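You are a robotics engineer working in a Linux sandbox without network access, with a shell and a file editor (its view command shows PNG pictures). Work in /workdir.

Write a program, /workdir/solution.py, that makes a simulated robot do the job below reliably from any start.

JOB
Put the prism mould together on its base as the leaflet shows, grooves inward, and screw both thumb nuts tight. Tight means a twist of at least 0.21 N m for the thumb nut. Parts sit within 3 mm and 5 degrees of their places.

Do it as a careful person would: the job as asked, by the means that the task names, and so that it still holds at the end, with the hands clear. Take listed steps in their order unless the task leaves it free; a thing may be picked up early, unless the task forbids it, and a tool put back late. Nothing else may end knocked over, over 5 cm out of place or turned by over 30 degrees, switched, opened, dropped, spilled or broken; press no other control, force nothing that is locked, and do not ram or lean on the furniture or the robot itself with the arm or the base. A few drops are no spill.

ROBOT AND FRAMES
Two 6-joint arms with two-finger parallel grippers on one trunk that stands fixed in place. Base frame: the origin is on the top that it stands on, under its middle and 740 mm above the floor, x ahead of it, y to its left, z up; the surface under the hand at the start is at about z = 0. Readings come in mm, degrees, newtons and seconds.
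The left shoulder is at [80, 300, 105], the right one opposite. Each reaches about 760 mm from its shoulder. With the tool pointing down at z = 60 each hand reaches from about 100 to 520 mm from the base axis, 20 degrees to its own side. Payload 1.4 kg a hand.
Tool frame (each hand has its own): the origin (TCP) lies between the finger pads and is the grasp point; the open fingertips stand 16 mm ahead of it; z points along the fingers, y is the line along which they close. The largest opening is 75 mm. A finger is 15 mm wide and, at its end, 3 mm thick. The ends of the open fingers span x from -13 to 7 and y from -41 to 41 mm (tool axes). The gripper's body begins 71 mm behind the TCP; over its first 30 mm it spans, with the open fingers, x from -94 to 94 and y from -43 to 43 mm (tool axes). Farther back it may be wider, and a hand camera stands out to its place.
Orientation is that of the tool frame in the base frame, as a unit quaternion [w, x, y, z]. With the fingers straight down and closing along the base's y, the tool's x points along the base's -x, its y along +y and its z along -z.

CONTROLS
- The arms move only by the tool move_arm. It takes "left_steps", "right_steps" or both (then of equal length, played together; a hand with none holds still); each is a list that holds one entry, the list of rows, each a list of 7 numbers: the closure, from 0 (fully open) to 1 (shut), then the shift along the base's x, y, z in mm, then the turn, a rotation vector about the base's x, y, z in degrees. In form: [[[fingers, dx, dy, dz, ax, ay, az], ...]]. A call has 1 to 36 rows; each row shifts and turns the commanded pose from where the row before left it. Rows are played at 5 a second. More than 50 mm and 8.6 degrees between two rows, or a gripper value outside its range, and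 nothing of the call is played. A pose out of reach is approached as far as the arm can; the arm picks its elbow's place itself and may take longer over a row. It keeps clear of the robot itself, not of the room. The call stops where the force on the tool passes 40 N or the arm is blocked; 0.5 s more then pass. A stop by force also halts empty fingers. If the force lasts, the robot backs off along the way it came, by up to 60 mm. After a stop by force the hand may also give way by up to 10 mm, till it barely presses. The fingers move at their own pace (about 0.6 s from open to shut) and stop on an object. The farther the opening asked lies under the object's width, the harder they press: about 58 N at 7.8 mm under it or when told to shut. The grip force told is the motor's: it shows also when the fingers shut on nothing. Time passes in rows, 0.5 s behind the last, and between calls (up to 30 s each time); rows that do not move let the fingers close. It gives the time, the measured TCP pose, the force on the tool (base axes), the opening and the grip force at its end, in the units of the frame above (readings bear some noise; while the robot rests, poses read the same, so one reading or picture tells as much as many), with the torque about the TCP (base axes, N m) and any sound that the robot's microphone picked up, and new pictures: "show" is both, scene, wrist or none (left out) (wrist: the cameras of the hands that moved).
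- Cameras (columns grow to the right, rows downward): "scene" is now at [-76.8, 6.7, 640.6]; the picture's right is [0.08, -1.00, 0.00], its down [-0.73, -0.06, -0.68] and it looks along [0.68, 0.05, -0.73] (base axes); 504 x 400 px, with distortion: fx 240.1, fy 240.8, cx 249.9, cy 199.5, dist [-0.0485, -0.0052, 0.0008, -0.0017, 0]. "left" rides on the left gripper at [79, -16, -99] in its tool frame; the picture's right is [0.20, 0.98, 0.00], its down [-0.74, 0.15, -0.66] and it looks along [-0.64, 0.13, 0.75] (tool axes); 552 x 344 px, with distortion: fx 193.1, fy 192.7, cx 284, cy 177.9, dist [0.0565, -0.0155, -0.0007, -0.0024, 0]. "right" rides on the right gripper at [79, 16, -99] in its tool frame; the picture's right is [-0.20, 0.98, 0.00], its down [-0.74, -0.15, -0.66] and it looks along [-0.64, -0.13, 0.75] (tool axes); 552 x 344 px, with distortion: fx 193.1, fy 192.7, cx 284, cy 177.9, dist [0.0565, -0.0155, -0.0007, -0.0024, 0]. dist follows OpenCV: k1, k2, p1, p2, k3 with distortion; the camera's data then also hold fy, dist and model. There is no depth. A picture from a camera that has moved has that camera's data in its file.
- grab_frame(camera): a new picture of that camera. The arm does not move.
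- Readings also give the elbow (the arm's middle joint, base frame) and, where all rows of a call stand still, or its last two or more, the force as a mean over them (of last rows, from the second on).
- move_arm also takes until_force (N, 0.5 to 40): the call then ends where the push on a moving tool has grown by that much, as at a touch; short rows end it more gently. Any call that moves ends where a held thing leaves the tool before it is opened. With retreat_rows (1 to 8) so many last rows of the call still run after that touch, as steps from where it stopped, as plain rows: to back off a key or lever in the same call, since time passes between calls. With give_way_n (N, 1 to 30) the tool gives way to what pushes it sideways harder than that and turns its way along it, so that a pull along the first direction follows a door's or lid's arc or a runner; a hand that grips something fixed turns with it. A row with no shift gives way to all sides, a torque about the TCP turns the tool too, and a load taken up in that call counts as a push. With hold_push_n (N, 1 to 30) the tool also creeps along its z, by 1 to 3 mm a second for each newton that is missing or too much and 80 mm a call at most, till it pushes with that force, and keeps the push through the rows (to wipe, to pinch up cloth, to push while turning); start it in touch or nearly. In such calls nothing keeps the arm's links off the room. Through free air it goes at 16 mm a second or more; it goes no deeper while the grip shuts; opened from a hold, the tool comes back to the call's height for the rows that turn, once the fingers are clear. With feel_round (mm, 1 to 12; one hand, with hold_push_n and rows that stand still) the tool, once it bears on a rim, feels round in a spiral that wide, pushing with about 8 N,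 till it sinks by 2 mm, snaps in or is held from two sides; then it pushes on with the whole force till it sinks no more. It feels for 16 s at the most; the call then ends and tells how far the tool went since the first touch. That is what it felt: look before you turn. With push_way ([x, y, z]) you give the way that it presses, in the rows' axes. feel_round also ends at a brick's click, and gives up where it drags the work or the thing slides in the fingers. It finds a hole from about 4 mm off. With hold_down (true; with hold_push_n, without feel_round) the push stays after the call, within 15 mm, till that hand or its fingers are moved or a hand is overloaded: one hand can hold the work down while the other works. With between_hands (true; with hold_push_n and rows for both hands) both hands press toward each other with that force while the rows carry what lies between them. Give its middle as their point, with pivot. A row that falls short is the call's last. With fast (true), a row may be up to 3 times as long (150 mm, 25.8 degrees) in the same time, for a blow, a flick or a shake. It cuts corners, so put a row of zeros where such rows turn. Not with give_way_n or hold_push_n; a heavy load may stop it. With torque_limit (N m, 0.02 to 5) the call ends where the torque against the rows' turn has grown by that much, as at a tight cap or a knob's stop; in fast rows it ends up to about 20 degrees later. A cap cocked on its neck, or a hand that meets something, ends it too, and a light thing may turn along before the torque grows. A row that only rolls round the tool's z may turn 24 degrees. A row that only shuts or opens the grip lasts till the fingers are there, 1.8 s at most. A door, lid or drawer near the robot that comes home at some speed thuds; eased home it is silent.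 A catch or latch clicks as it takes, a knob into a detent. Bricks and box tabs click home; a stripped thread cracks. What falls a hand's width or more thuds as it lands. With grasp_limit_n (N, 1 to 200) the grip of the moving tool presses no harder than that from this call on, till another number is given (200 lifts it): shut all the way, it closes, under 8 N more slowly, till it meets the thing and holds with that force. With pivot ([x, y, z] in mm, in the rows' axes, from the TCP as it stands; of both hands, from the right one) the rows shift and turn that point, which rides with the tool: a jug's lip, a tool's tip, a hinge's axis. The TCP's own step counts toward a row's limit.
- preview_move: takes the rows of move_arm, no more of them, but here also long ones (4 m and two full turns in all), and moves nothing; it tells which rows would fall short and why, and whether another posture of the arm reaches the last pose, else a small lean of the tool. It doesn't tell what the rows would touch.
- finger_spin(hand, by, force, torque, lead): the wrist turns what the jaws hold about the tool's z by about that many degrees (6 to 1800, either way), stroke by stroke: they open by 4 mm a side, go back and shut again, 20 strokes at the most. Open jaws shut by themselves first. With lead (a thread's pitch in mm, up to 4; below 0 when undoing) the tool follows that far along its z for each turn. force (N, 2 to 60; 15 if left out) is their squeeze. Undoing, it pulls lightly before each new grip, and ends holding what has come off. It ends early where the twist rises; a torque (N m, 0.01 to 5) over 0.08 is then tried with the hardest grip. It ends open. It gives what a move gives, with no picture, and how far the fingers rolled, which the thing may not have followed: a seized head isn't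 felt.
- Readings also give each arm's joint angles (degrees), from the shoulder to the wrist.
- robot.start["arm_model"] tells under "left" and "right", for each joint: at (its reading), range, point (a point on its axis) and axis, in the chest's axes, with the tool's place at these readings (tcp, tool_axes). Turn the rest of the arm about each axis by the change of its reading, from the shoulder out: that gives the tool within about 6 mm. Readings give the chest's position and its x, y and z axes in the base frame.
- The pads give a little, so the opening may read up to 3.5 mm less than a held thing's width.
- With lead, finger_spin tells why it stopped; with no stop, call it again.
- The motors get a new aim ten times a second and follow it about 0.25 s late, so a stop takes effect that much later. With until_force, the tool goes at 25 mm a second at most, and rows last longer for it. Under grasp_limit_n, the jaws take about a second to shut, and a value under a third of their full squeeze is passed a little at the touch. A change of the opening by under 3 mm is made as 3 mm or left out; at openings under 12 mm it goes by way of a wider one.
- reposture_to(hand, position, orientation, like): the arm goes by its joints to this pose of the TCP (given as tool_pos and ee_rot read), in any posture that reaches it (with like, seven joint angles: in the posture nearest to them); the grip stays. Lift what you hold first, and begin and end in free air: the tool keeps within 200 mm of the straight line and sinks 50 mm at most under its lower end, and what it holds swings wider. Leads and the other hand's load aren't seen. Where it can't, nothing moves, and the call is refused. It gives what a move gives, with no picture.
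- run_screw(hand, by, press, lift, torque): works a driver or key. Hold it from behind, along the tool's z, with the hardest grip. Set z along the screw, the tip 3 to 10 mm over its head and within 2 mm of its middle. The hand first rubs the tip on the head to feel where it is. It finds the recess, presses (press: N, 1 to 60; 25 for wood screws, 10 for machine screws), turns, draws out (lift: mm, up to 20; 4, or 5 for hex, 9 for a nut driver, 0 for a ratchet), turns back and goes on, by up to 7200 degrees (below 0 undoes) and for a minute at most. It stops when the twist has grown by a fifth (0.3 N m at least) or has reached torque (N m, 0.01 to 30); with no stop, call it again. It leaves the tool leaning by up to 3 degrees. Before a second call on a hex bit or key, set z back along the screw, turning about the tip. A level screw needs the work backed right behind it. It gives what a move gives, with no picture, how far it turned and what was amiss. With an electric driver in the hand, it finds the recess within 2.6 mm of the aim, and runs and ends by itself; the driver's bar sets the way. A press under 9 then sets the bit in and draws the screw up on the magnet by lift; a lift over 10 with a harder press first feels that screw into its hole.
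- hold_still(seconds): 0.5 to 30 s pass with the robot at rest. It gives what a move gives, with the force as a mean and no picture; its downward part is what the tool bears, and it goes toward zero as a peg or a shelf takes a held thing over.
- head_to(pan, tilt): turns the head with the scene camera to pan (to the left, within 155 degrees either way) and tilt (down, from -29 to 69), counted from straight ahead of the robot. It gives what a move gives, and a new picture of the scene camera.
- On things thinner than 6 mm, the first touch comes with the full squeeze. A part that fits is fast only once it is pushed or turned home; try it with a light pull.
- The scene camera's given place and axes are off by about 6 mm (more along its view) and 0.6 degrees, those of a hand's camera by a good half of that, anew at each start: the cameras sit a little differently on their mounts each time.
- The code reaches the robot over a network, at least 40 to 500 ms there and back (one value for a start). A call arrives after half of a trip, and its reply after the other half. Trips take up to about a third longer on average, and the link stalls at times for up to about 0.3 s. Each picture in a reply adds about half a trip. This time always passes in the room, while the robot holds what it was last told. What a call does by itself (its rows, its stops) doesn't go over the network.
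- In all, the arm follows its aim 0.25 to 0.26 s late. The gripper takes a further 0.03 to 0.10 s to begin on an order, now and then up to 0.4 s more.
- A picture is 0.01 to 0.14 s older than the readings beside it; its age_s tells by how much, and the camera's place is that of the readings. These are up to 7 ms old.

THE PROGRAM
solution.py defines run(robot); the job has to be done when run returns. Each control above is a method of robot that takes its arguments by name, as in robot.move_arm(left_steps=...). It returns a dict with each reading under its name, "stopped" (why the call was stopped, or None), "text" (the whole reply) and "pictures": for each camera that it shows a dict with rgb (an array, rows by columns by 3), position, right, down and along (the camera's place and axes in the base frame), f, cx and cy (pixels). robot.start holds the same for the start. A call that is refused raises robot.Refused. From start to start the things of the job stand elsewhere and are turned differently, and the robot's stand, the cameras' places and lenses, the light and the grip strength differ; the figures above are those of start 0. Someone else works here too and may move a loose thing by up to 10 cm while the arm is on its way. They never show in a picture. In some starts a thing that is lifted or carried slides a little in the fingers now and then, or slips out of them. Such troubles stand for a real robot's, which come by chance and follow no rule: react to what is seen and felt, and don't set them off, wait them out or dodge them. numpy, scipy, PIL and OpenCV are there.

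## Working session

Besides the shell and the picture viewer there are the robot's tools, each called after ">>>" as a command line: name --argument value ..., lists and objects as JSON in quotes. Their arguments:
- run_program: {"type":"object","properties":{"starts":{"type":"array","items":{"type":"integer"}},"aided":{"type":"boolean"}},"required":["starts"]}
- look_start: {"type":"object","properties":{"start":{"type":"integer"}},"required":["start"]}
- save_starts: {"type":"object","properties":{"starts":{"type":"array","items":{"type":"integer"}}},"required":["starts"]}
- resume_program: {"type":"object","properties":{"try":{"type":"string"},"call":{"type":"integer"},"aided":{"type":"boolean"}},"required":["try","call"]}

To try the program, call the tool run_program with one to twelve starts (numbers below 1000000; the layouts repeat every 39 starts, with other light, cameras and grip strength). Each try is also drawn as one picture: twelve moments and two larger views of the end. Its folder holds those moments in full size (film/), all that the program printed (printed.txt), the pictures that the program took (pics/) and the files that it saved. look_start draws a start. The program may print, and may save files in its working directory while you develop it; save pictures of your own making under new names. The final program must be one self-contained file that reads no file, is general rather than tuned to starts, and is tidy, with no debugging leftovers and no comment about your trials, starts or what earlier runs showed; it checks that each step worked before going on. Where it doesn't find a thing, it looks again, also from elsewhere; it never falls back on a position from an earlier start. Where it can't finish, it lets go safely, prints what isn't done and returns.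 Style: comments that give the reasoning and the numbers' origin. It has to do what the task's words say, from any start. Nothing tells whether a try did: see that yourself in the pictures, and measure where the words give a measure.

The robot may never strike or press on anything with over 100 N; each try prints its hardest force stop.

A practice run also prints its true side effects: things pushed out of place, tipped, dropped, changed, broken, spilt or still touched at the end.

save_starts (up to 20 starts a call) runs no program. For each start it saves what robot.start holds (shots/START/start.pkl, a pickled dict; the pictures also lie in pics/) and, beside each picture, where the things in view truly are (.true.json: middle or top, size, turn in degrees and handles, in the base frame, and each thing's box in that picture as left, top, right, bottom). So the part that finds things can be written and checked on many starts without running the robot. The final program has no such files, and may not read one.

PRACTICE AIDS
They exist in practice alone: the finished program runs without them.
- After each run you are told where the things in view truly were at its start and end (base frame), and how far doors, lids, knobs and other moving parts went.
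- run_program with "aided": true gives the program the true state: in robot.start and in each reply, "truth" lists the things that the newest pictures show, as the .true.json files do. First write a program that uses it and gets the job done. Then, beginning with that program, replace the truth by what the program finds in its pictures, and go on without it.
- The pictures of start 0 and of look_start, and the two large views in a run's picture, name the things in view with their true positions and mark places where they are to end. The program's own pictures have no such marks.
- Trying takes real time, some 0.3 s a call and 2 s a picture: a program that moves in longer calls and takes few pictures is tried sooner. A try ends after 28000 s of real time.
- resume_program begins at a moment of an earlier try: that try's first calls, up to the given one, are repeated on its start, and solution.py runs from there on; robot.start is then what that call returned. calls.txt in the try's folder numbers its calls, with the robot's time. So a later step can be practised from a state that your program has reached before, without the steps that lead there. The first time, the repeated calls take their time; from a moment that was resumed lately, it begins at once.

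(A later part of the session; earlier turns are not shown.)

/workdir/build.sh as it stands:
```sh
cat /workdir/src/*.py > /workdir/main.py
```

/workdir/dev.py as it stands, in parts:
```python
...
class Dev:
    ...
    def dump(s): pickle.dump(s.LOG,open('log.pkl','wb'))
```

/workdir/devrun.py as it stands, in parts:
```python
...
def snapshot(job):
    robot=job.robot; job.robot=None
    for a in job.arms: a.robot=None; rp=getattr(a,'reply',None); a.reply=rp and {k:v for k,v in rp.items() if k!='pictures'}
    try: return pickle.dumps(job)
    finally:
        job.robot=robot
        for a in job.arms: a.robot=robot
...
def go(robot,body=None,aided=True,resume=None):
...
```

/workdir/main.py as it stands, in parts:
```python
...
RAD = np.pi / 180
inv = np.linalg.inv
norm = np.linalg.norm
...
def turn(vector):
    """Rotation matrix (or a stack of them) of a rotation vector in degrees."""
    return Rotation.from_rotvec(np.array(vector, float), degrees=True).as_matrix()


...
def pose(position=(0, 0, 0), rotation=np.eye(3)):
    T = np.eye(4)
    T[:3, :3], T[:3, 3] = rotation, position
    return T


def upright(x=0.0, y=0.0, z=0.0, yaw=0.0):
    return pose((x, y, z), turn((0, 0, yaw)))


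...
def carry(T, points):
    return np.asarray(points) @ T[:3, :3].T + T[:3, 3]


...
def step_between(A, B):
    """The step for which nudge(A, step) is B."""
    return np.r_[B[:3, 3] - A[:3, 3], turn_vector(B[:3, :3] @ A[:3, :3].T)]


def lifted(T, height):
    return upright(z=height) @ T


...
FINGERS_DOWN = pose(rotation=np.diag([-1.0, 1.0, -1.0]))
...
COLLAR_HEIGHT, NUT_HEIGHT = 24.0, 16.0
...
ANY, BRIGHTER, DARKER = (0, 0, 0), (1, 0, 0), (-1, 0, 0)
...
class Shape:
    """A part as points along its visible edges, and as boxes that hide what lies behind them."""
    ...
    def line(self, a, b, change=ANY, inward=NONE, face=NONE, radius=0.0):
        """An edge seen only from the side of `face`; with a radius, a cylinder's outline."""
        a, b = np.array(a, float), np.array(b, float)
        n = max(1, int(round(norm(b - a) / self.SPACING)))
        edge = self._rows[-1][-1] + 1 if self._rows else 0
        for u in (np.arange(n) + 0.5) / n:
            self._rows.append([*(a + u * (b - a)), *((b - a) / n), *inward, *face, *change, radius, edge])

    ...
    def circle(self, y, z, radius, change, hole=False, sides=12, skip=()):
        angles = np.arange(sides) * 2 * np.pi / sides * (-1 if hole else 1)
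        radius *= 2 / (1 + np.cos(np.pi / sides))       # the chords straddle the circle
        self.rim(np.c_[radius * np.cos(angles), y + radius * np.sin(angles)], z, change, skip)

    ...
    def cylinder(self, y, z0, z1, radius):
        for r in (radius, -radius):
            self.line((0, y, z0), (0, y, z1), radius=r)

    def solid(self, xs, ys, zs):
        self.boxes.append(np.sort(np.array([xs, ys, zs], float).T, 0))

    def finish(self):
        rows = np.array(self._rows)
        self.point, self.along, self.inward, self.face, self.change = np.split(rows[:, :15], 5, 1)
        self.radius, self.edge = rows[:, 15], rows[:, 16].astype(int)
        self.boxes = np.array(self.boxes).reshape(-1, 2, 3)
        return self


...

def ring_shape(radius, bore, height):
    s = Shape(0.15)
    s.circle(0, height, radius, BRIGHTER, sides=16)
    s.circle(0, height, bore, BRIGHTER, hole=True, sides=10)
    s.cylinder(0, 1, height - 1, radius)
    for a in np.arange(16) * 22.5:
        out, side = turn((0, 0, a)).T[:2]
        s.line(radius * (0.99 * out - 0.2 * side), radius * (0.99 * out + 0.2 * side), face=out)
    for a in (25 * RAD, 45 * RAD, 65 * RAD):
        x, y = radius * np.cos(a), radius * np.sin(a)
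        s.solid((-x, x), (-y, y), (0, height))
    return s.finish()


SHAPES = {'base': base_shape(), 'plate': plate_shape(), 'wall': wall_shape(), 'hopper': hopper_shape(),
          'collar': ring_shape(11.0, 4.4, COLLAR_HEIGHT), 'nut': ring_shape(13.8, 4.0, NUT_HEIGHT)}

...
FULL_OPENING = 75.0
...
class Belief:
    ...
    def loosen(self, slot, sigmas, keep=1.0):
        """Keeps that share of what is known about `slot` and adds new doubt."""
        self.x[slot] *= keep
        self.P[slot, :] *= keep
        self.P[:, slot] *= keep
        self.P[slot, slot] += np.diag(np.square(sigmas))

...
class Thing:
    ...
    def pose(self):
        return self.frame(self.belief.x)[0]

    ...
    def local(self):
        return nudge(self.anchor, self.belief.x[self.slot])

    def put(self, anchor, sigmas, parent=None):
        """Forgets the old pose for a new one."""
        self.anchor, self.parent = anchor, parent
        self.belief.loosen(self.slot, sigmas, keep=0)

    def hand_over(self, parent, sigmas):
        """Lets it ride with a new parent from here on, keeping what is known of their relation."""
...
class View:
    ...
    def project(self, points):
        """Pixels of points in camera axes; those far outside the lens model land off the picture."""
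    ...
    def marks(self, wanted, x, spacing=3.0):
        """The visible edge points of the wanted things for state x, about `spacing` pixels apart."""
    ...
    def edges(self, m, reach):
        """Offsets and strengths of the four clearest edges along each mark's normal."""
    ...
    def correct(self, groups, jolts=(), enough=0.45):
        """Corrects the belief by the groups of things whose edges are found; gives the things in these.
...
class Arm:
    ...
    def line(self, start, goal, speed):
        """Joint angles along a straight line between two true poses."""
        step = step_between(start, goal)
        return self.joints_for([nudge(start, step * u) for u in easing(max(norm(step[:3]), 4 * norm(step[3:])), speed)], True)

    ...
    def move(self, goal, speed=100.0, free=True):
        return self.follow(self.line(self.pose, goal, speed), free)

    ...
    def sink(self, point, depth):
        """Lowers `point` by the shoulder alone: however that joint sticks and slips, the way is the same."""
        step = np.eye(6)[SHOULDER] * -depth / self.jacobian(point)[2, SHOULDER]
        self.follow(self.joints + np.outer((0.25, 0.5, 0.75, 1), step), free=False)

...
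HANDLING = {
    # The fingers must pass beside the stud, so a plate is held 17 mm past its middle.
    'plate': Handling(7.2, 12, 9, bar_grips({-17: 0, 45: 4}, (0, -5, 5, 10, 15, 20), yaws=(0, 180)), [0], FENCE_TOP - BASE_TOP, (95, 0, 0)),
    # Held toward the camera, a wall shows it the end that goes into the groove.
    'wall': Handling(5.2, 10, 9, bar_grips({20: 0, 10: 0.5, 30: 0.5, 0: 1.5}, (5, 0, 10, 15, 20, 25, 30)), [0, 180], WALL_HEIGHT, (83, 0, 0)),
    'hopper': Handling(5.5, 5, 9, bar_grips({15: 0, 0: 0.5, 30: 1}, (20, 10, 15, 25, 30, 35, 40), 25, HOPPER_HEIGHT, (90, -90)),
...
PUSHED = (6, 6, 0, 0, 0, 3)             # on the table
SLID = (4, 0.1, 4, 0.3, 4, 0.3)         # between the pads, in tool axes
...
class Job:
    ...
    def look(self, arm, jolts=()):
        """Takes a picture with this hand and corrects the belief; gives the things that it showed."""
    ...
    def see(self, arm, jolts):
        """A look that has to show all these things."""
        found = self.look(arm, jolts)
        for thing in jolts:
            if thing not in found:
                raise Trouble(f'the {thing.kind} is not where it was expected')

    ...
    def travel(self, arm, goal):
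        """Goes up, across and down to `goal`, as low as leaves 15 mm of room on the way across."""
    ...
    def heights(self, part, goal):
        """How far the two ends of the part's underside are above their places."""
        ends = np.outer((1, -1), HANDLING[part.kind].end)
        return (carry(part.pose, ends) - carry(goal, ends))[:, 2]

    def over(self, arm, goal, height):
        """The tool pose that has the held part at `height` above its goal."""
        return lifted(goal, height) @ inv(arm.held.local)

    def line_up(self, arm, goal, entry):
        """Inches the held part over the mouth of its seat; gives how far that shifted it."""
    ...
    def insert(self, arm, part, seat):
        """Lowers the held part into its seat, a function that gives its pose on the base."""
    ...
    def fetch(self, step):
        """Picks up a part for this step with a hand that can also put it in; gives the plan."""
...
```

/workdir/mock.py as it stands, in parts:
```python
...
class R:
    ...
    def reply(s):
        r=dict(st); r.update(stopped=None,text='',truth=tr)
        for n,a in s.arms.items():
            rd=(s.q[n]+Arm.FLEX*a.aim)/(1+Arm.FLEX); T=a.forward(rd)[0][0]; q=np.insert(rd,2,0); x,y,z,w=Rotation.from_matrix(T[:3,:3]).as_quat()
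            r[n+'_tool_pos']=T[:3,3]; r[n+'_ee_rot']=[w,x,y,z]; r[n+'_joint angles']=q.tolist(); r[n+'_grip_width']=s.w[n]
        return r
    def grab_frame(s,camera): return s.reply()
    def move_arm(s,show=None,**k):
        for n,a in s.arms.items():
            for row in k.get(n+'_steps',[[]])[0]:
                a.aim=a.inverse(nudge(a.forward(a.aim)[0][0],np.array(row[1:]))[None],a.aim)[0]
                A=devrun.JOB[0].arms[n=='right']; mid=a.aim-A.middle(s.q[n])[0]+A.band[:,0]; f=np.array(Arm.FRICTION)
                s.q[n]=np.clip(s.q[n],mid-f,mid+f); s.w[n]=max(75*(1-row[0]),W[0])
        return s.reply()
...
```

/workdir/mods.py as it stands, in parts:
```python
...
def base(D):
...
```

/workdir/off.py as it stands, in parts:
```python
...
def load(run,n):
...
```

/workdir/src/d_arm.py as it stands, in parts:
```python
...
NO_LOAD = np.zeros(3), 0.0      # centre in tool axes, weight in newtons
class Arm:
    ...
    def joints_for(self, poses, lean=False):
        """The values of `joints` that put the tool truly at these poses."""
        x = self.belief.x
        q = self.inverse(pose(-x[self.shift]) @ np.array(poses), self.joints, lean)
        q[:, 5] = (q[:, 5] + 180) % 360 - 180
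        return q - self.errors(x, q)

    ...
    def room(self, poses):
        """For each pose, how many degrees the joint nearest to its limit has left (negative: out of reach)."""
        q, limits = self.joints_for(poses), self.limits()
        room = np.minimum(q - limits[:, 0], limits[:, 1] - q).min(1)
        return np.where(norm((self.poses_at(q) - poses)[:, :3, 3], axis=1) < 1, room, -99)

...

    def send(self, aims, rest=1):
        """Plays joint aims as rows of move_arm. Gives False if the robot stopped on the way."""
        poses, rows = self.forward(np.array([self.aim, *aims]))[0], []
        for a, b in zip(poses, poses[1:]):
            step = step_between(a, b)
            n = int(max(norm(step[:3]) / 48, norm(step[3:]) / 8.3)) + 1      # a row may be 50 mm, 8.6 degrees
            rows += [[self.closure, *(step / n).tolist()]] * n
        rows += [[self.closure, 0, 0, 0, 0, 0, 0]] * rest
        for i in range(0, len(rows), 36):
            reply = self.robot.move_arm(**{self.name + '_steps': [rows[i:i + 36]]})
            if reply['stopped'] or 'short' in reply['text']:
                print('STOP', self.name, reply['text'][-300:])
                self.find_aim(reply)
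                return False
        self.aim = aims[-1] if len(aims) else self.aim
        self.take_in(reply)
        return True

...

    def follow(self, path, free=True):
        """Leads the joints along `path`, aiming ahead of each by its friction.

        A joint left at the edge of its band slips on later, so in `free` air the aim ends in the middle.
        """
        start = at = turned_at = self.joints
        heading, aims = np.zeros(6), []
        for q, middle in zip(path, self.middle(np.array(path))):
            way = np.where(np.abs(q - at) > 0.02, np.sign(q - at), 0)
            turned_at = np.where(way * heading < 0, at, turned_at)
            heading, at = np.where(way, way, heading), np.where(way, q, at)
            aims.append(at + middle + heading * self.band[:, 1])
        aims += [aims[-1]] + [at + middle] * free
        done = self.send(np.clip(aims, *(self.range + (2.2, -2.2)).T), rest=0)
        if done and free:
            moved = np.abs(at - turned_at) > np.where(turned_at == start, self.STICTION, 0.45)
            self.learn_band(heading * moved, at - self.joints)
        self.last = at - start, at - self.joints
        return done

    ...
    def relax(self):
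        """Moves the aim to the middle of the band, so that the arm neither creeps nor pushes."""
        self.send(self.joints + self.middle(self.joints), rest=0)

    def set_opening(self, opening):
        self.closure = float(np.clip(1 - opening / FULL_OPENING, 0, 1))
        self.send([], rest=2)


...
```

View /workdir/v/a.png

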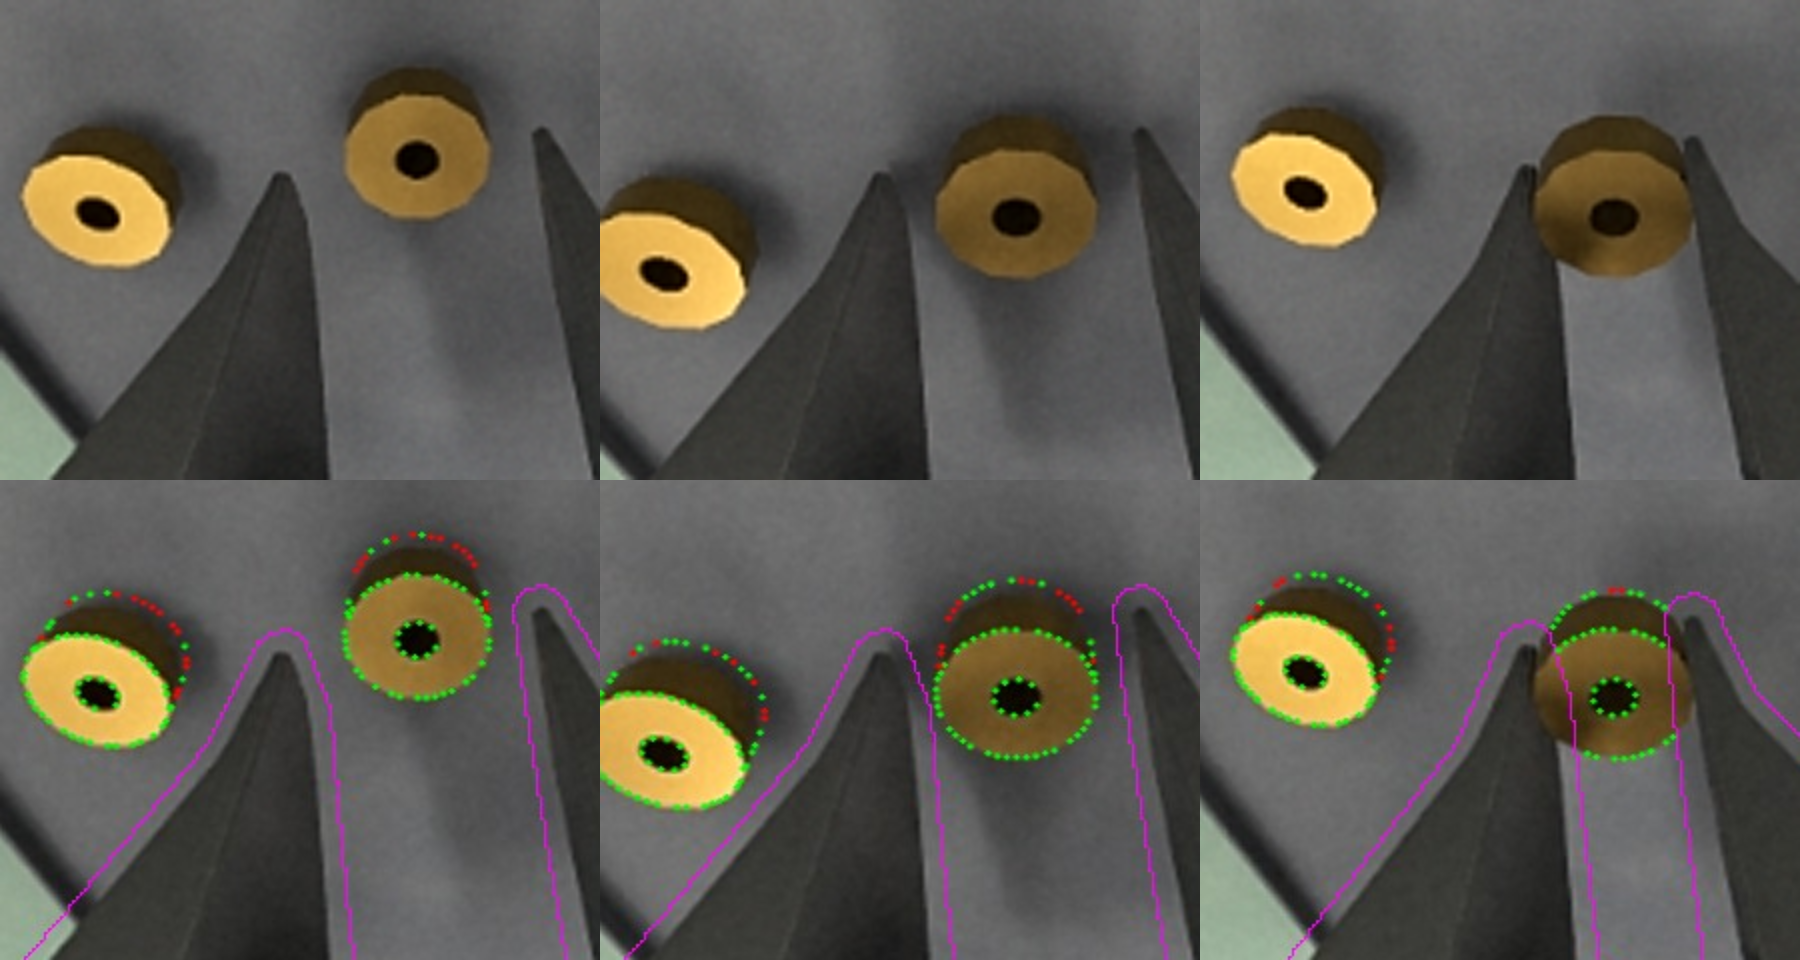

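```bash
cd /workdir; cat off.py dv.py | head -80; python - <<'E'
import json
for t in json.load(open('shots/0/pics/000_scene.true.json'))['things']: print({k:v for k,v in t.items() if k!='box'})
E
```

```text
import main, pickle, importlib
from main import *
from dv import *
def load(run,n):
    d=pickle.load(open('%s/looks/%03d.pkl'%(run,n),'rb')); job=pickle.loads(d['job'])
    for t in job.things: t.shape=SHAPES[t.kind]
    for a in job.arms: a.fingers.shape.slack=0
    arm=getattr(job,d['arm']) if d['arm'] else None
    pic=dict(f=d['focal'][0],fy=d['focal'][1],cx=d['centre'][0]+.5,cy=d['centre'][1]+.5,dist=d['dist'],rgb=cv2.imdecode(d['rgb'],1))
    v=View(pic,arm.camera if arm else job.head,job.things)
    if arm:
        for piece in gripper_pieces(arm.opening): v.block(carry(inv(arm.camera.local), piece), 3)
    wanted=[[job.things[i] if i>=0 else arm.fingers for i in g] for g in d['ids']]; d['jolts']={job.things[i]:j for i,j in d['jolts'].items()}
    return job,arm,v,wanted,d
def sig(job,thing):
    T,G=thing.frame(job.belief.x); G=inv(twist_map(T[:3,3]))@G
    return np.sqrt(np.diag(G@job.belief.P@G.T))
import numpy as np, cv2, pickle, json
np.set_printoptions(precision=2,suppress=True,linewidth=220)
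def draw(view,k=2,last=None):
    wanted,m,trust=last or view.last
    im=view.rgb.copy(); 
    im=cv2.resize(im,None,fx=k,fy=k,interpolation=cv2.INTER_CUBIC)
    cs,_=cv2.findContours(cv2.resize(view.blocked,None,fx=k,fy=k,interpolation=cv2.INTER_NEAREST),cv2.RETR_LIST,1); cv2.drawContours(im,cs,-1,(255,0,255),1)
    for p,w in zip(m.pixel,trust): cv2.circle(im,tuple(int(a) for a in ((p+.5)*k-.5)*16),16 if k<5 else 24,(0,255,0) if w>.5 else (255,0,0),-1,cv2.LINE_AA,4)
    return im
def sheet(name,ims,cols=2):
    ims=list(ims)
    while len(ims)%cols: ims.append(np.zeros_like(ims[0]))
    cv2.imwrite(name,np.vstack([np.hstack(ims[i:i+cols]) for i in range(0,len(ims),cols)])[...,::-1])
def truth_things(tr):
    """kind, x, y, z (underside), yaw in my frames"""
    out=[]
    for t in tr:
        n=t['name']; x,y,z=t['centre']; a=t.get('yaw',0); z=t.get('foot_top_z',[0])[0]
        k={'prism mould base':'base','mould wall':'wall','grooved end plate':'plate','filling hopper':'hopper','spacer collar':'collar','thumb nut':'nut'}.get(n)
        if not k: continue
        if k in('base','hopper'): a=(a+180)%180-90
        if k=='plate': a=(a+90)%180-90-90
        out.append((k,x,y,z,a))
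    return out
def lastfit(view,wanted):
    m=view.marks(wanted,view.belief.x)
    if not len(m): return wanted,m,np.zeros(0)
    o,s=view.edges(m,2); merit=s**2/(s**2+25)*(s/(s.max(1,keepdims=True)+1e-6))**.7
    sc=(merit*np.exp(-.5*(o/.6)**2)).max(1)
    return wanted,m,sc/(sc+.1)
{'name': 'prism mould base', 'centre': [336.0, 44.0, 51.0], 'size': [270.0, 215.0, 102.0], 'yaw': -91.0, 'tilt': 0, 'foot_top_z': [0.0, 102.0]}
{'name': 'mould wall', 'centre': [290.0, 326.0, 24.0], 'size': [167.0, 10.0, 40.0], 'yaw': -90.0, 'tilt': 0, 'foot_top_z': [4.0, 44.0]}
{'name': 'mould wall', 'centre': [340.0, 334.0, 24.0], 'size': [167.0, 10.0, 40.0], 'yaw': -90.0, 'tilt': 0, 'foot_top_z': [4.0, 44.0]}
{'name': 'mould wall', 'centre': [390.0, 326.0, 24.0], 'size': [167.0, 10.0, 40.0], 'yaw': -90.0, 'tilt': 0, 'foot_top_z': [4.0, 44.0]}
{'name': 'mould wall', 'centre': [440.0, 334.0, 24.0], 'size': [167.0, 10.0, 40.0], 'yaw': -90.0, 'tilt': 0, 'foot_top_z': [4.0, 44.0]}
{'name': 'grooved end plate', 'centre': [240.0, 330.0, 24.0], 'size': [12.0, 190.0, 40.0], 'yaw': 0.0, 'tilt': 0, 'foot_top_z': [4.0, 44.0]}
{'name': 'grooved end plate', 'centre': [238.0, -280.0, 24.0], 'size': [12.0, 190.0, 40.0], 'yaw': 0.0, 'tilt': 0, 'foot_top_z': [4.0, 44.0]}
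{'name': 'filling hopper', 'centre': [398.0, -280.0, 18.0], 'size': [264.0, 150.0, 28.0], 'yaw': -90.0, 'tilt': 0, 'foot_top_z': [4.0, 32.0]}
{'name': 'spacer collar', 'centre': [283.0, -180.0, 16.0], 'size': [22.0, 22.0, 24.0], 'yaw': -90.0, 'tilt': 0, 'foot_top_z': [4.0, 28.0]}
{'name': 'spacer collar', 'centre': [283.0, -245.0, 16.0], 'size': [22.0, 22.0, 24.0], 'yaw': -90.0, 'tilt': 0, 'foot_top_z': [4.0, 28.0]}
{'name': 'thumb nut', 'centre': [283.0, -315.0, 12.0], 'size': [28.0, 28.0, 16.0], 'yaw': -90.0, 'tilt': 0, 'foot_top_z': [4.0, 20.0]}
{'name': 'thumb nut', 'centre': [283.0, -380.0, 12.0], 'size': [28.0, 28.0, 16.0], 'yaw': -90.0, 'tilt': 0, 'foot_top_z': [4.0, 20.0]}
{'name': 'wall tray', 'centre': [345.0, 330.0, 6.0], 'size': [240.0, 280.0, 12.0], 'yaw': -90.0, 'tilt': 0, 'foot_top_z': [0.0, 12.0]}
{'name': 'hopper tray', 'centre': [345.0, -280.0, 6.0], 'size': [300.0, 280.0, 12.0], 'yaw': -90.0, 'tilt': 0, 'foot_top_z': [0.0, 12.0]}
{'name': 'prism mould leaflet', 'centre': [606.0, 36.0, 133.0], 'size': [420.0, 193.0, 265.0], 'yaw': -90.0, 'tilt': 0, 'foot_top_z': [0.0, 265.0]}
```

```bash
cd /workdir; cat > t11.py <<'E'
from off import *
import main
run='runs/010_start0'
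def ring(radius,bore,height,under,sides=16):
    s = Shape(0.15)
    s.circle(0, height, radius, BRIGHTER, sides=16)
    s.circle(0, height, bore, BRIGHTER, hole=True, sides=10)
    s.cylinder(0, under+1, height - 1, radius)
    for a in np.arange(16) * 22.5:
        out, side = turn((0, 0, a)).T[:2]
        s.line(radius * (0.99 * out - 0.2 * side)+(0,0,under), radius * (0.99 * out + 0.2 * side)+(0,0,under), face=out)
    for a in (25 * RAD, 45 * RAD, 65 * RAD):
        x, y = radius * np.cos(a), radius * np.sin(a)
        s.solid((-x, x), (-y, y), (under, height))
    return s.finish()
def resid(n,kind):
    job,arm,v,groups,d=load(run,n)
    v.correct(groups,{})
    out=[]
    for g in groups:
        t=g[-1]
        if t.kind!=kind: continue
        m=v.marks([t],v.belief.x,1.0); o,s=v.edges(m,2.5)
        k=np.argmax(s*np.exp(-.5*(o/1.5)**2),1); o=o[np.arange(len(o)),k]; s=s[np.arange(len(s)),k]
        c=v.project(carry(inv(arm.camera.pose),carry(t.pose,(0,0,t.shape.boxes[0,1,2]))))
        rad=np.sign(((m.pixel-c)*m.normal).sum(1))*o*norm(t.pose[:3,3]-arm.camera.pose[:3,3])/193
        e=m.edge%1000
        out.append([round(float(np.median(rad[w&(s>3)])),2) if (w&(s>3)).sum()>2 else None for w in (e<16,(e>=16)&(e<26),(e>=26)&(e<28),e>=28)])
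    return out
for under in (4,5,6):
    SHAPES['nut']=ring(13.8,4.0,16,under)
    print(under,[resid(n,'nut') for n in (80,81,82,83)])
print([resid(n,'collar') for n in (61,62,63,64,65,66,69,70,71,72,73,74,75,76,77)])
E
python t11.py
```

```text
4 [[[-0.05, 0.21, -0.5, -0.4], [0.11, 0.09, -0.72, -0.48]], [[-0.03, 0.26, -0.59, -0.41], [0.05, 0.2, -0.69, -0.51]], [[-0.05, 0.22, -0.56, -0.47], [0.07, 0.21, -0.15, -0.55]], [[-0.07, 0.21, None, -0.42], [0.05, 0.16, -0.73, -0.55]]]
5 [[[-0.04, 0.22, -0.48, -0.09], [0.13, 0.06, -1.03, -0.07]], [[-0.06, 0.24, -0.72, -0.09], [0.05, 0.17, -0.93, -0.0]], [[-0.04, 0.21, -0.92, -0.11], [0.08, 0.21, -0.17, -0.01]], [[-0.13, 0.19, None, -0.11], [0.07, 0.18, -1.43, -0.05]]]
6 [[[-0.04, 0.24, -0.45, 0.2], [0.16, 0.03, -0.88, 0.39]], [[-0.06, 0.23, -0.68, 0.23], [0.03, 0.19, -0.84, 0.52]], [[-0.06, 0.23, -0.85, 0.31], [0.07, 0.19, -0.27, 0.58]], [[-0.14, 0.18, None, 0.34], [0.08, 0.19, -1.09, 0.39]]]
[[[0.01, 0.07, -0.04, -0.08], [0.22, -0.0, -0.01, 0.0]], [[-0.07, 0.09, None, 0.02], [0.22, -0.09, 0.01, -0.11]], [[-0.07, 0.14, None, 0.07]], [[-0.07, 0.14, None, 0.01]], [[-0.07, 0.13, None, -0.02]], [[0.13, 0.36, -0.03, 0.06]], [[0.02, 0.09, -0.16, -0.02]], [[-0.02, 0.06, None, 0.05]], [[-0.11, 0.14, None, 0.02]], [[0.18, 0.12, 0.08, 0.1]], [[0.12, 0.18, 0.01, 0.05]], [[0.15, 0.1, 0.04, 0.02]], [[0.06, 0.17, None, 0.13]], [[0.14, 0.32, 0.02, 0.01], [0.02, 0.08, None, 0.05]], [[0.12, 0.31, 0.18, -0.16], [0.07, 0.08, None, 0.05]]]
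```

```bash
cd /workdir; python - <<'E'
p='src/b_shapes.py'; s=open(p).read()
a=s.index("def ring_shape"); b=s.index("SHAPES = ")
s=s[:a]+'''def ring_shape(radius, bore, height, hub=0.0):
    """A collar, or a nut, whose wide head stands on a hub that can't be seen from above."""
    s = Shape(0.15)
    s.circle(0, height, radius, BRIGHTER, sides=16)
    s.circle(0, height, bore, BRIGHTER, hole=True, sides=10)
    if not hub:
        s.cylinder(0, 1, height - 1, radius)
    for a in np.arange(16) * 22.5:
        out, side, up = turn((0, 0, a)).T
        s.line(radius * (0.99 * out - 0.2 * side) + hub * up, radius * (0.99 * out + 0.2 * side) + hub * up, face=out)
    for a in (25 * RAD, 45 * RAD, 65 * RAD):
        x, y = radius * np.cos(a), radius * np.sin(a)
        s.solid((-x, x), (-y, y), (hub, height))
    return s.finish()


'''+s[b:]
s=s.replace("ring_shape(11.0, 4.4, COLLAR_HEIGHT), 'nut': ring_shape(13.8, 4.0, NUT_HEIGHT)","ring_shape(11.0, 4.55, COLLAR_HEIGHT), 'nut': ring_shape(13.8, 4.2, NUT_HEIGHT, 5.15)")
open(p,'w').write(s)
E
sh build.sh
cat > exp.py <<'E'
from main import *
import devrun
from dv import *
def tr(job,tag=''):
    print('   truth',tag,[(t['centre'],t['yaw'],t['tilt']) for t in job.robot.truth if t['name'] in('thumb nut','prism mould base')])
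def offer(self,step):
    part,plan=self.fetch(step); arm=plan.arm
    seat=lambda: self.seat(step) @ upright(yaw=plan.seat_turn)
    how = HANDLING[part.kind]
    jolts = {self.base: PUSHED, part: SLID}
    goal=lambda: self.base.pose @ seat()
    self.travel(arm, self.over(arm, goal(), how.entry + 28))
    self.see(arm, jolts)
    arm.move(self.over(arm, goal(), how.entry + 7), speed=40)
    for _ in range(4):
        self.see(arm, jolts)
        print('  align', step_between(lifted(goal(), how.entry), part.pose), 'short', arm.last[1])
        if self.line_up(arm, goal(), how.entry) < 3: break
    arm.sink(part.local[:3, 3], self.heights(part, goal()).mean() - how.entry + 4)
    print('  touch', step_between(lifted(goal(), how.entry), part.pose))
    arm.move(self.over(arm, goal(), how.entry - 10), speed=25, free=False)
    self.see(arm, jolts)
    print('  entered', self.heights(part, goal()) - how.entry, step_between(goal(), part.pose), arm.reply[arm.name + '_force'], arm.joints)
    tr(self)
    return arm,part,goal
def body(self):
    arm,part,goal=offer(self,('nut',-1))
    import pickle
    pickle.dump(dict(job=devrun.snapshot(self),call=self.robot.n),open('looks/step_x.pkl','wb')); print('CALL',self.robot.n)
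    for by in (90,360,720):
        r=self.robot.finger_spin(hand=arm.name,by=by,lead=1.25,torque=0.3)
        print(r['text']); print({k:v for k,v in r.items() if k not in ('text','pictures','truth') and not k.startswith('left')})
        self.robot.grab_frame(camera=arm.name); tr(self)
E
cat > solution.py <<'E'
import sys; sys.path.insert(0,'/workdir')
import devrun, exp
def run(robot): devrun.go(robot,exp.body,resume='/workdir/runs/010_start0/looks/step_nut_-1.pkl')
E
grep -n "" runs/010_start0/calls.txt | sed -n 290,298p | cut -c1-150
```

```text
290:290 599.0 s move_arm
291:291 599.9 s move_arm
292:292 601.0 s move_arm
293:293 603.0 s move_arm
294:294 603.8 s move_arm
295:295 610.3 s move_arm
296:296 614.3 s move_arm
297:297 615.1 s move_arm
298:298 617.4 s move_arm
```

>>> resume_program --try "010_start0" --call 294 --aided true

```text
start 0: the program ran to its end; ended at 815 s after 28 calls; force stops 0; side effects: none; picture: runs/011_start0/film.png
truly, at the start (base frame, mm): prism mould base middle [336.0, 44.0, 51.0], turned -91.0 degrees; mould wall middle [290.0, 326.0, 24.0], turned -90.0 degrees; mould wall middle [340.0, 334.0, 24.0], turned -90.0 degrees; mould wall middle [390.0, 326.0, 24.0], turned -90.0 degrees; mould wall middle [440.0, 334.0, 24.0], turned -90.0 degrees; grooved end plate middle [240.0, 330.0, 24.0], turned 0.0 degrees; grooved end plate middle [238.0, -280.0, 24.0], turned 0.0 degrees; filling hopper middle [398.0, -280.0, 18.0], turned -90.0 degrees; spacer collar middle [283.0, -180.0, 16.0], turned -90.0 degrees; spacer collar middle [283.0, -245.0, 16.0], turned -90.0 degrees; thumb nut middle [283.0, -315.0, 12.0], turned -90.0 degrees; thumb nut middle [283.0, -380.0, 12.0], turned -90.0 degrees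; wall tray middle [345.0, 330.0, 6.0], turned -90.0 degrees; hopper tray middle [345.0, -280.0, 6.0], turned -90.0 degrees; prism mould leaflet middle [606.0, 36.0, 133.0], turned -90.0 degrees
truly, at the end (base frame, mm): prism mould base middle [336.0, 44.0, 51.0], turned -91.0 degrees; mould wall middle [361.0, 43.0, 30.0], turned 89.0 degrees; mould wall middle [311.0, 45.0, 30.0], turned 89.0 degrees; mould wall middle [411.0, 43.0, 30.0], turned 89.0 degrees; mould wall middle [261.0, 47.0, 30.0], turned 89.0 degrees; grooved end plate middle [338.0, 130.0, 30.0], turned 89.0 degrees; grooved end plate middle [334.0, -42.0, 30.0], turned -91.0 degrees; filling hopper middle [336.0, 45.0, 64.0], turned -91.0 degrees; spacer collar middle [334.0, -74.0, 70.0], turned 133.0 degrees; spacer collar middle [339.0, 162.0, 70.0], turned 40.0 degrees; thumb nut middle [334.0, -74.0, 95.0], turned 95.0 degrees; hopper tray middle [345.0, -280.0, 6.0], turned -90.0 degrees; wall tray middle [345.0, 330.0, 6.0], turned -90.0 degrees; prism mould leaflet middle [606.0, 36.0, 133.0], turned -90.0 degrees
truly, parts that move: chest of test sheets this monday drawer slides from 0 (shut) to 260 (open) mm: 0 at the start, 0 to 0 on the way, 0 at the end; chest of test sheets this tuesday drawer slides from 0 (shut) to 260 (open) mm: 0 at the start, 0 to 0 on the way, 0 at the end
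, 15.7, 0.0, 93.8, 69.1, 91.2, 95.6]
right_elbow: [137.0, -250.2, 358.8]
chest position: [-0.2, 0.0, 104.9]
chest axes: [[1.0, 0.0, 0.0], [0.0, 1.0, 0.0], [0.0, 0.0, 1.0]]
head pan, tilt: [4.6, 47.2]
fingers rolled: 215.0
strokes: 5
{'stopped': None, 't': 744.0, 'right_tool_pos': [333.3, -73.6, 92.5], 'right_ee_rot': [0.015, 0.518, 0.855, 0.006], 'right_force': [2.2, 1.4, 1.1], 'right_mean force': [2.35, 1.44, 1.45], 'right_torque': [-0.04, 0.01, -0.01], 'right_grip_width': 58.8, 'right_grip_force': 0.0, 'right_joint angles': [33.1, 15.7, 0.0, 93.8, 69.1, 91.2, 95.6], 'right_elbow': [137.0, -250.2, 358.8], 'chest position': [-0.2, 0.0, 104.9], 'chest axes': [[1.0, 0.0, 0.0], [0.0, 1.0, 0.0], [0.0, 0.0, 1.0]], 'head pan, tilt': [4.6, 47.2], 'fingers rolled': 215.0, 'strokes': 5}
   truth  [([336.0, 44.0, 51.0], -91.0, 0), ([334.0, -74.0, 97.0], -34.0, 0), ([283.0, -380.0, 12.0], -90.0, 0)]
   TEXT 321 finger_spin ['fingers rolled: 610.0', 'strokes: 6']
t: 814.5
left_tool_pos: [215.0, 466.7, 138.3]
left_ee_rot: [0.047, -0.372, 0.927, -0.008]
left_force: [-0.9, 0.5, -0.5]
left_mean force: [-0.15, -0.31, 0.0]
left_torque: [0.0, 0.0, -0.01]
left_grip_width: 29.9
left_grip_force: 0.0
left_joint angles: [-48.6, -4.1, 0.0, 104.9, 74.8, 86.7, -4.7]
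left_elbow: [61.0, 301.3, 367.9]
right_tool_pos: [337.8, -73.7, 79.5]
right_ee_rot: [0.013, -0.451, 0.892, -0.011]
right_force: [-3.2, -2.3, -1.6]
right_mean force: [-3.02, -1.97, -1.55]
right_torque: [0.0, -0.04, 0.04]
right_grip_width: 39.8
right_grip_force: 0.0
right_joint angles: [41.4, 28.3, 0.0, 79.4, 71.2, 91.6, -12.3]
right_elbow: [169.1, -204.1, 338.0]
chest position: [-0.2, 0.0, 104.9]
chest axes: [[1.0, 0.0, 0.0], [0.0, 1.0, 0.0], [0.0, 0.0, 1.0]]
head pan, tilt: [4.6, 47.2]
fingers rolled: 610.0
strokes: 6
{'stopped': None, 't': 814.5, 'right_tool_pos': [337.8, -73.7, 79.5], 'right_ee_rot': [0.013, -0.451, 0.892, -0.011], 'right_force': [-3.2, -2.3, -1.6], 'right_mean force': [-3.02, -1.97, -1.55], 'right_torque': [0.0, -0.04, 0.04], 'right_grip_width': 39.8, 'right_grip_force': 0.0, 'right_joint angles': [41.4, 28.3, 0.0, 79.4, 71.2, 91.6, -12.3], 'right_elbow': [169.1, -204.1, 338.0], 'chest position': [-0.2, 0.0, 104.9], 'chest axes': [[1.0, 0.0, 0.0], [0.0, 1.0, 0.0], [0.0, 0.0, 1.0]], 'head pan, tilt': [4.6, 47.2], 'fingers rolled': 610.0, 'strokes': 6}
   truth  [([336.0, 44.0, 51.0], -91.0, 0), ([334.0, -74.0, 95.0], 95.0, 0), ([283.0, -380.0, 12.0], -90.0, 0)]
real s 427.2299120426178 cpu 7.799627232
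```

```bash
cd /workdir; grep -v "^left_\|^chest\|^head\|^{\|elbow" runs/011_start0/printed.txt | cut -c1-220 | head -90; tail -12 runs/011_start0/calls.txt
```

```text
choose left nut 0 1093.0342719918963 39.60068573451165
choose right nut 0 0.03552331790154668 1.4576548686761184
    [0 c297 t613 r] [ 0.5  0.7 -0.   0.3 -0.2 -0. ] | n54:0.87 n54:0.89 F102:0.89
    [1 c299 t616 r] [ 0.   0.2  0.2  0.1 -0.   0. ] | n57:0.89 n61:0.90
    [2 c301 t619 r] [ 0.1  0.2 -0.   0.1 -0.   0. ] | n65:0.89 n66:0.90
  grasp miss [-0.32 -0.03 -0.35 -0.11  0.14  0.09]
  closed 26.8 57.9
    [3 c304 t624 r] [-0.1  0.1 -0.   0.1  0.   0. ] | N42:0.90 n61:0.90
  held [ 0.34  0.01  0.43  0.01  0.23 -0.02] [1.1, -0.3, -1.1]
    [4 c306 t630 r] [ 0.  -0.6 -0.2 -0.2  0.1 -0.1] | b120:0.88 p148:0.78 w28:0.84 w45:0.83 w35:0.65 w17:0.82 h312:0.89 c44:0.89 N42:0.87
    [5 c308 t634 r] [-0.8  0.5 -0.  -0.   0.   0.2] | b103:0.86 p156:0.85 w31:0.81 w50:0.86 w38:0.62 w21:0.83 h330:0.89 c45:0.85 N42:0.85
  align [ 1.35 -0.08  7.28  0.31 -0.22  0.12] short [ 0.32  0.1  -0.09  0.38  0.05  0.24]
     inch [-0.32  0.55  4.94  0.29  0.32  1.45] step [ 0.    0.42  0.    0.   -0.22 -1.51] short [-0.12 -0.03  0.01 -0.04  0.05 -0.26]
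     inch [-0.68  0.73  4.96  0.21  0.25  1.61] step [0.   0.   0.   0.   0.19 0.  ] short [-0.11  0.03 -0.02 -0.    0.09  0.05]
     inch [ 0.67 -0.08  4.72 -0.11 -0.    1.23] step [0.   0.   0.   0.   0.29 0.24] short [ 0.03 -0.04  0.07  0.02 -0.1  -0.12]
     inch [ 0.18 -0.49  4.85 -0.04  0.04  1.95] step [ 0.    0.    0.    0.   -0.13 -0.67] short [ 0.06  0.03 -0.02 -0.   -0.05  0.11]
     inch [ 0.15 -0.46  4.93  0.06  0.08  2.05] step [ 0.    0.    0.    0.   -0.17  0.16] short [ 0.05 -0.01  0.01  0.   -0.06  0.31]
  touch [-0.23 -0.55 -2.6  -0.61  1.2   2.1 ]
    [6 c316 t648 r] [ 0.5 -0.3  0.2 -0.  -0.2 -0.1] | b95:0.88 p103:0.87 w32:0.72 w53:0.79 w38:0.68 w21:0.81 h343:0.89 c30:0.80 N42:0.83
  entered [-12.11 -12.11] [-0.19 -0.37  7.89 -0.19  0.61 -0.09] [4.7, 1.2, 1.5] [32.52 17.57 87.6  75.12 89.91 93.24]
   truth  [([336.0, 44.0, 51.0], -91.0, 0), ([334.0, -74.0, 98.0], -151.0, 0), ([283.0, -380.0, 12.0], -90.0, 0)]
CALL 316
   TEXT 317 finger_spin ['fingers rolled: 3.0', 'strokes: 3', 'stopped: the arm has no room for the strokes']
t: 678.7
right_tool_pos: [334.7, -78.2, 95.2]
right_ee_rot: [0.005, 0.674, 0.739, 0.006]
right_force: [3.3, 1.9, 0.8]
right_torque: [-0.01, 0.09, 0.01]
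right_grip_width: 24.7
right_grip_force: 14.7
right_joint angles: [32.8, 12.3, 0.0, 97.7, 69.2, 90.4, 117.5]
fingers rolled: 3.0
strokes: 3
stopped: the arm has no room for the strokes
   truth  [([336.0, 44.0, 51.0], -91.0, 0), ([334.0, -74.0, 98.0], -152.0, 0), ([283.0, -380.0, 12.0], -90.0, 0)]
   TEXT 319 finger_spin ['fingers rolled: 215.0', 'strokes: 5']
t: 744.0
right_tool_pos: [333.3, -73.6, 92.5]
right_ee_rot: [0.015, 0.518, 0.855, 0.006]
right_force: [2.2, 1.4, 1.1]
right_mean force: [2.35, 1.44, 1.45]
right_torque: [-0.04, 0.01, -0.01]
right_grip_width: 58.8
right_grip_force: 0.0
right_joint angles: [33.1, 15.7, 0.0, 93.8, 69.1, 91.2, 95.6]
fingers rolled: 215.0
strokes: 5
   truth  [([336.0, 44.0, 51.0], -91.0, 0), ([334.0, -74.0, 97.0], -34.0, 0), ([283.0, -380.0, 12.0], -90.0, 0)]
   TEXT 321 finger_spin ['fingers rolled: 610.0', 'strokes: 6']
t: 814.5
right_tool_pos: [337.8, -73.7, 79.5]
right_ee_rot: [0.013, -0.451, 0.892, -0.011]
right_force: [-3.2, -2.3, -1.6]
right_mean force: [-3.02, -1.97, -1.55]
right_torque: [0.0, -0.04, 0.04]
right_grip_width: 39.8
right_grip_force: 0.0
right_joint angles: [41.4, 28.3, 0.0, 79.4, 71.2, 91.6, -12.3]
fingers rolled: 610.0
strokes: 6
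   truth  [([336.0, 44.0, 51.0], -91.0, 0), ([334.0, -74.0, 95.0], 95.0, 0), ([283.0, -380.0, 12.0], -90.0, 0)]
real s 427.2299120426178 cpu 7.799627232
311 640.4 s move_arm
312 642.2 s move_arm
313 644.0 s move_arm
314 645.5 s move_arm
315 647.1 s move_arm
316 647.9 s move_arm
317 678.7 s finger_spin
318 678.8 s grab_frame
319 744.0 s finger_spin
320 744.0 s grab_frame
321 814.5 s finger_spin
322 814.6 s grab_frame
```

View /workdir/runs/011_start0/film.png

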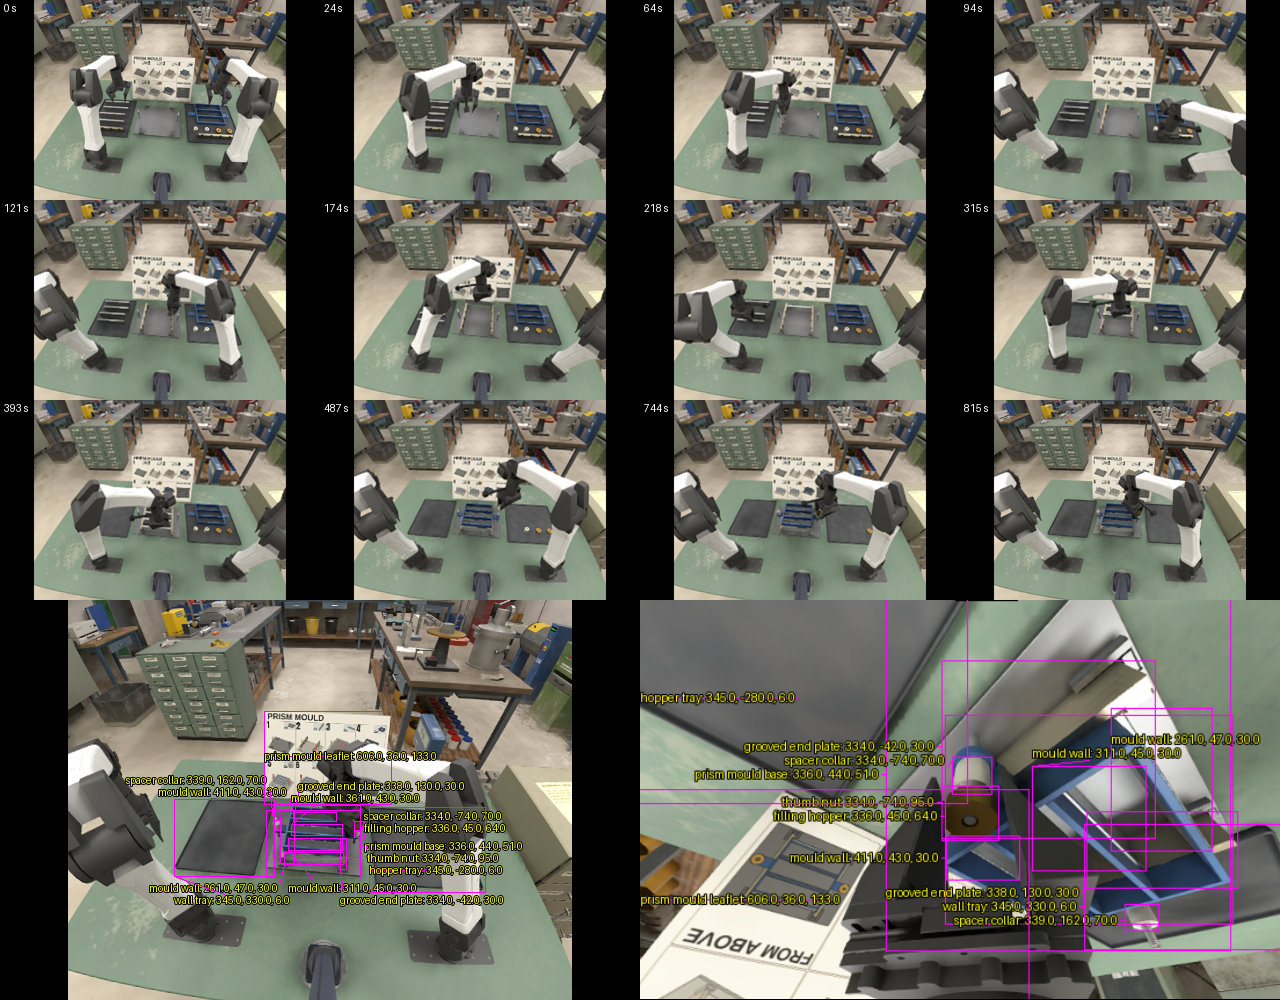

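```bash
cd /workdir; python - <<'E'
p='src/d_arm.py'; s=open(p).read()
s=s.replace("def send(self, aims, rest=1):","def send(self, aims, rest=1, **options):")
s=s.replace("reply = self.robot.move_arm(**{self.name + '_steps': [rows[i:i + 36]]})","reply = self.robot.move_arm(**{self.name + '_steps': [rows[i:i + 36]]}, **options)")
s=s.replace("def follow(self, path, free=True):","def follow(self, path, free=True, **options):")
s=s.replace("done = self.send(np.clip(aims, *(self.range + (2.2, -2.2)).T), rest=0)","done = self.send(np.clip(aims, *(self.range + (2.2, -2.2)).T), rest=0, **options)")
s=s.replace("""    def set_opening(self, opening):
        self.closure = float(np.clip(1 - opening / FULL_OPENING, 0, 1))
        self.send([], rest=2)""","""    def set_opening(self, opening, **options):
        self.closure = float(np.clip(1 - opening / FULL_OPENING, 0, 1))
        self.send([], rest=2, **options)""")
open(p,'w').write(s)
E
sh build.sh
cat > exp.py <<'E'
from main import *
import devrun, pickle
from dv import *
def tr(job,tag=''):
    print('   truth',tag,[(t['centre'],t['yaw'],t['tilt']) for t in job.robot.truth if t['name'] in('thumb nut','prism mould base')])
def arc(arm,axis):
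    poses=np.array([axis@upright(yaw=y)@FINGERS_DOWN for y in np.arange(0,360,7.5)])
    q=arm.joints_for(poses); ok=arm.room(poses)>0.5; o=np.argsort(q[:,5])
    runs=[list(g) for k,g in itertools.groupby(o,lambda i:ok[i]) if k]
    return q[max(runs,key=len)]
def body(self):
    arm=self.right; part=arm.held
    part.hand_over(self.base,(.5,.5,.5,.5,.5,.3)); arm.held=None; arm.load=NO_LOAD; arm.relax(); arm.set_opening(44)
    seat=self.seat(('nut',-1)); part.put(lifted(seat,8),(.3,.3,1,.1,.1,.1),self.base); self.placed['nut',-1]=part
    for k in range(14):
        path=arc(arm,lifted(self.base.pose@seat,16))
        back=[q for q in path[::-1] if q[5]<arm.joints[5]]
        arm.follow(back)
        self.belief.loosen(part.slot,(0,0,.7,0,0,0))
        self.look(arm); tr(self)
        print('  stroke',k,len(path),'nut z',part.local[2,3],'off',step_between(arm.pose,lifted(part.pose,0))[:3])
        arm.set_opening(0,grasp_limit_n=10); w=arm.opening
        arm.follow(path,free=False)
        r=arm.reply
        print('    w',w,arm.opening,r['right_grip_force'],'F',r['right_force'],'T',r['right_torque'],'lag',arm.lag,'off',step_between(arm.pose,part.pose)[:3])
        arm.relax()
        arm.set_opening(44)
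        if k in(8,9,10,11): pickle.dump(dict(job=devrun.snapshot(self),call=self.robot.n),open('looks/step_x%d.pkl'%k,'wb')); print('CALL',self.robot.n)
    self.look(arm); tr(self)
E
cat > solution.py <<'E'
import sys; sys.path.insert(0,'/workdir')
import devrun, exp
def run(robot): devrun.go(robot,exp.body,resume='/workdir/runs/011_start0/looks/step_x.pkl')
E
```

```text
(no output)
```

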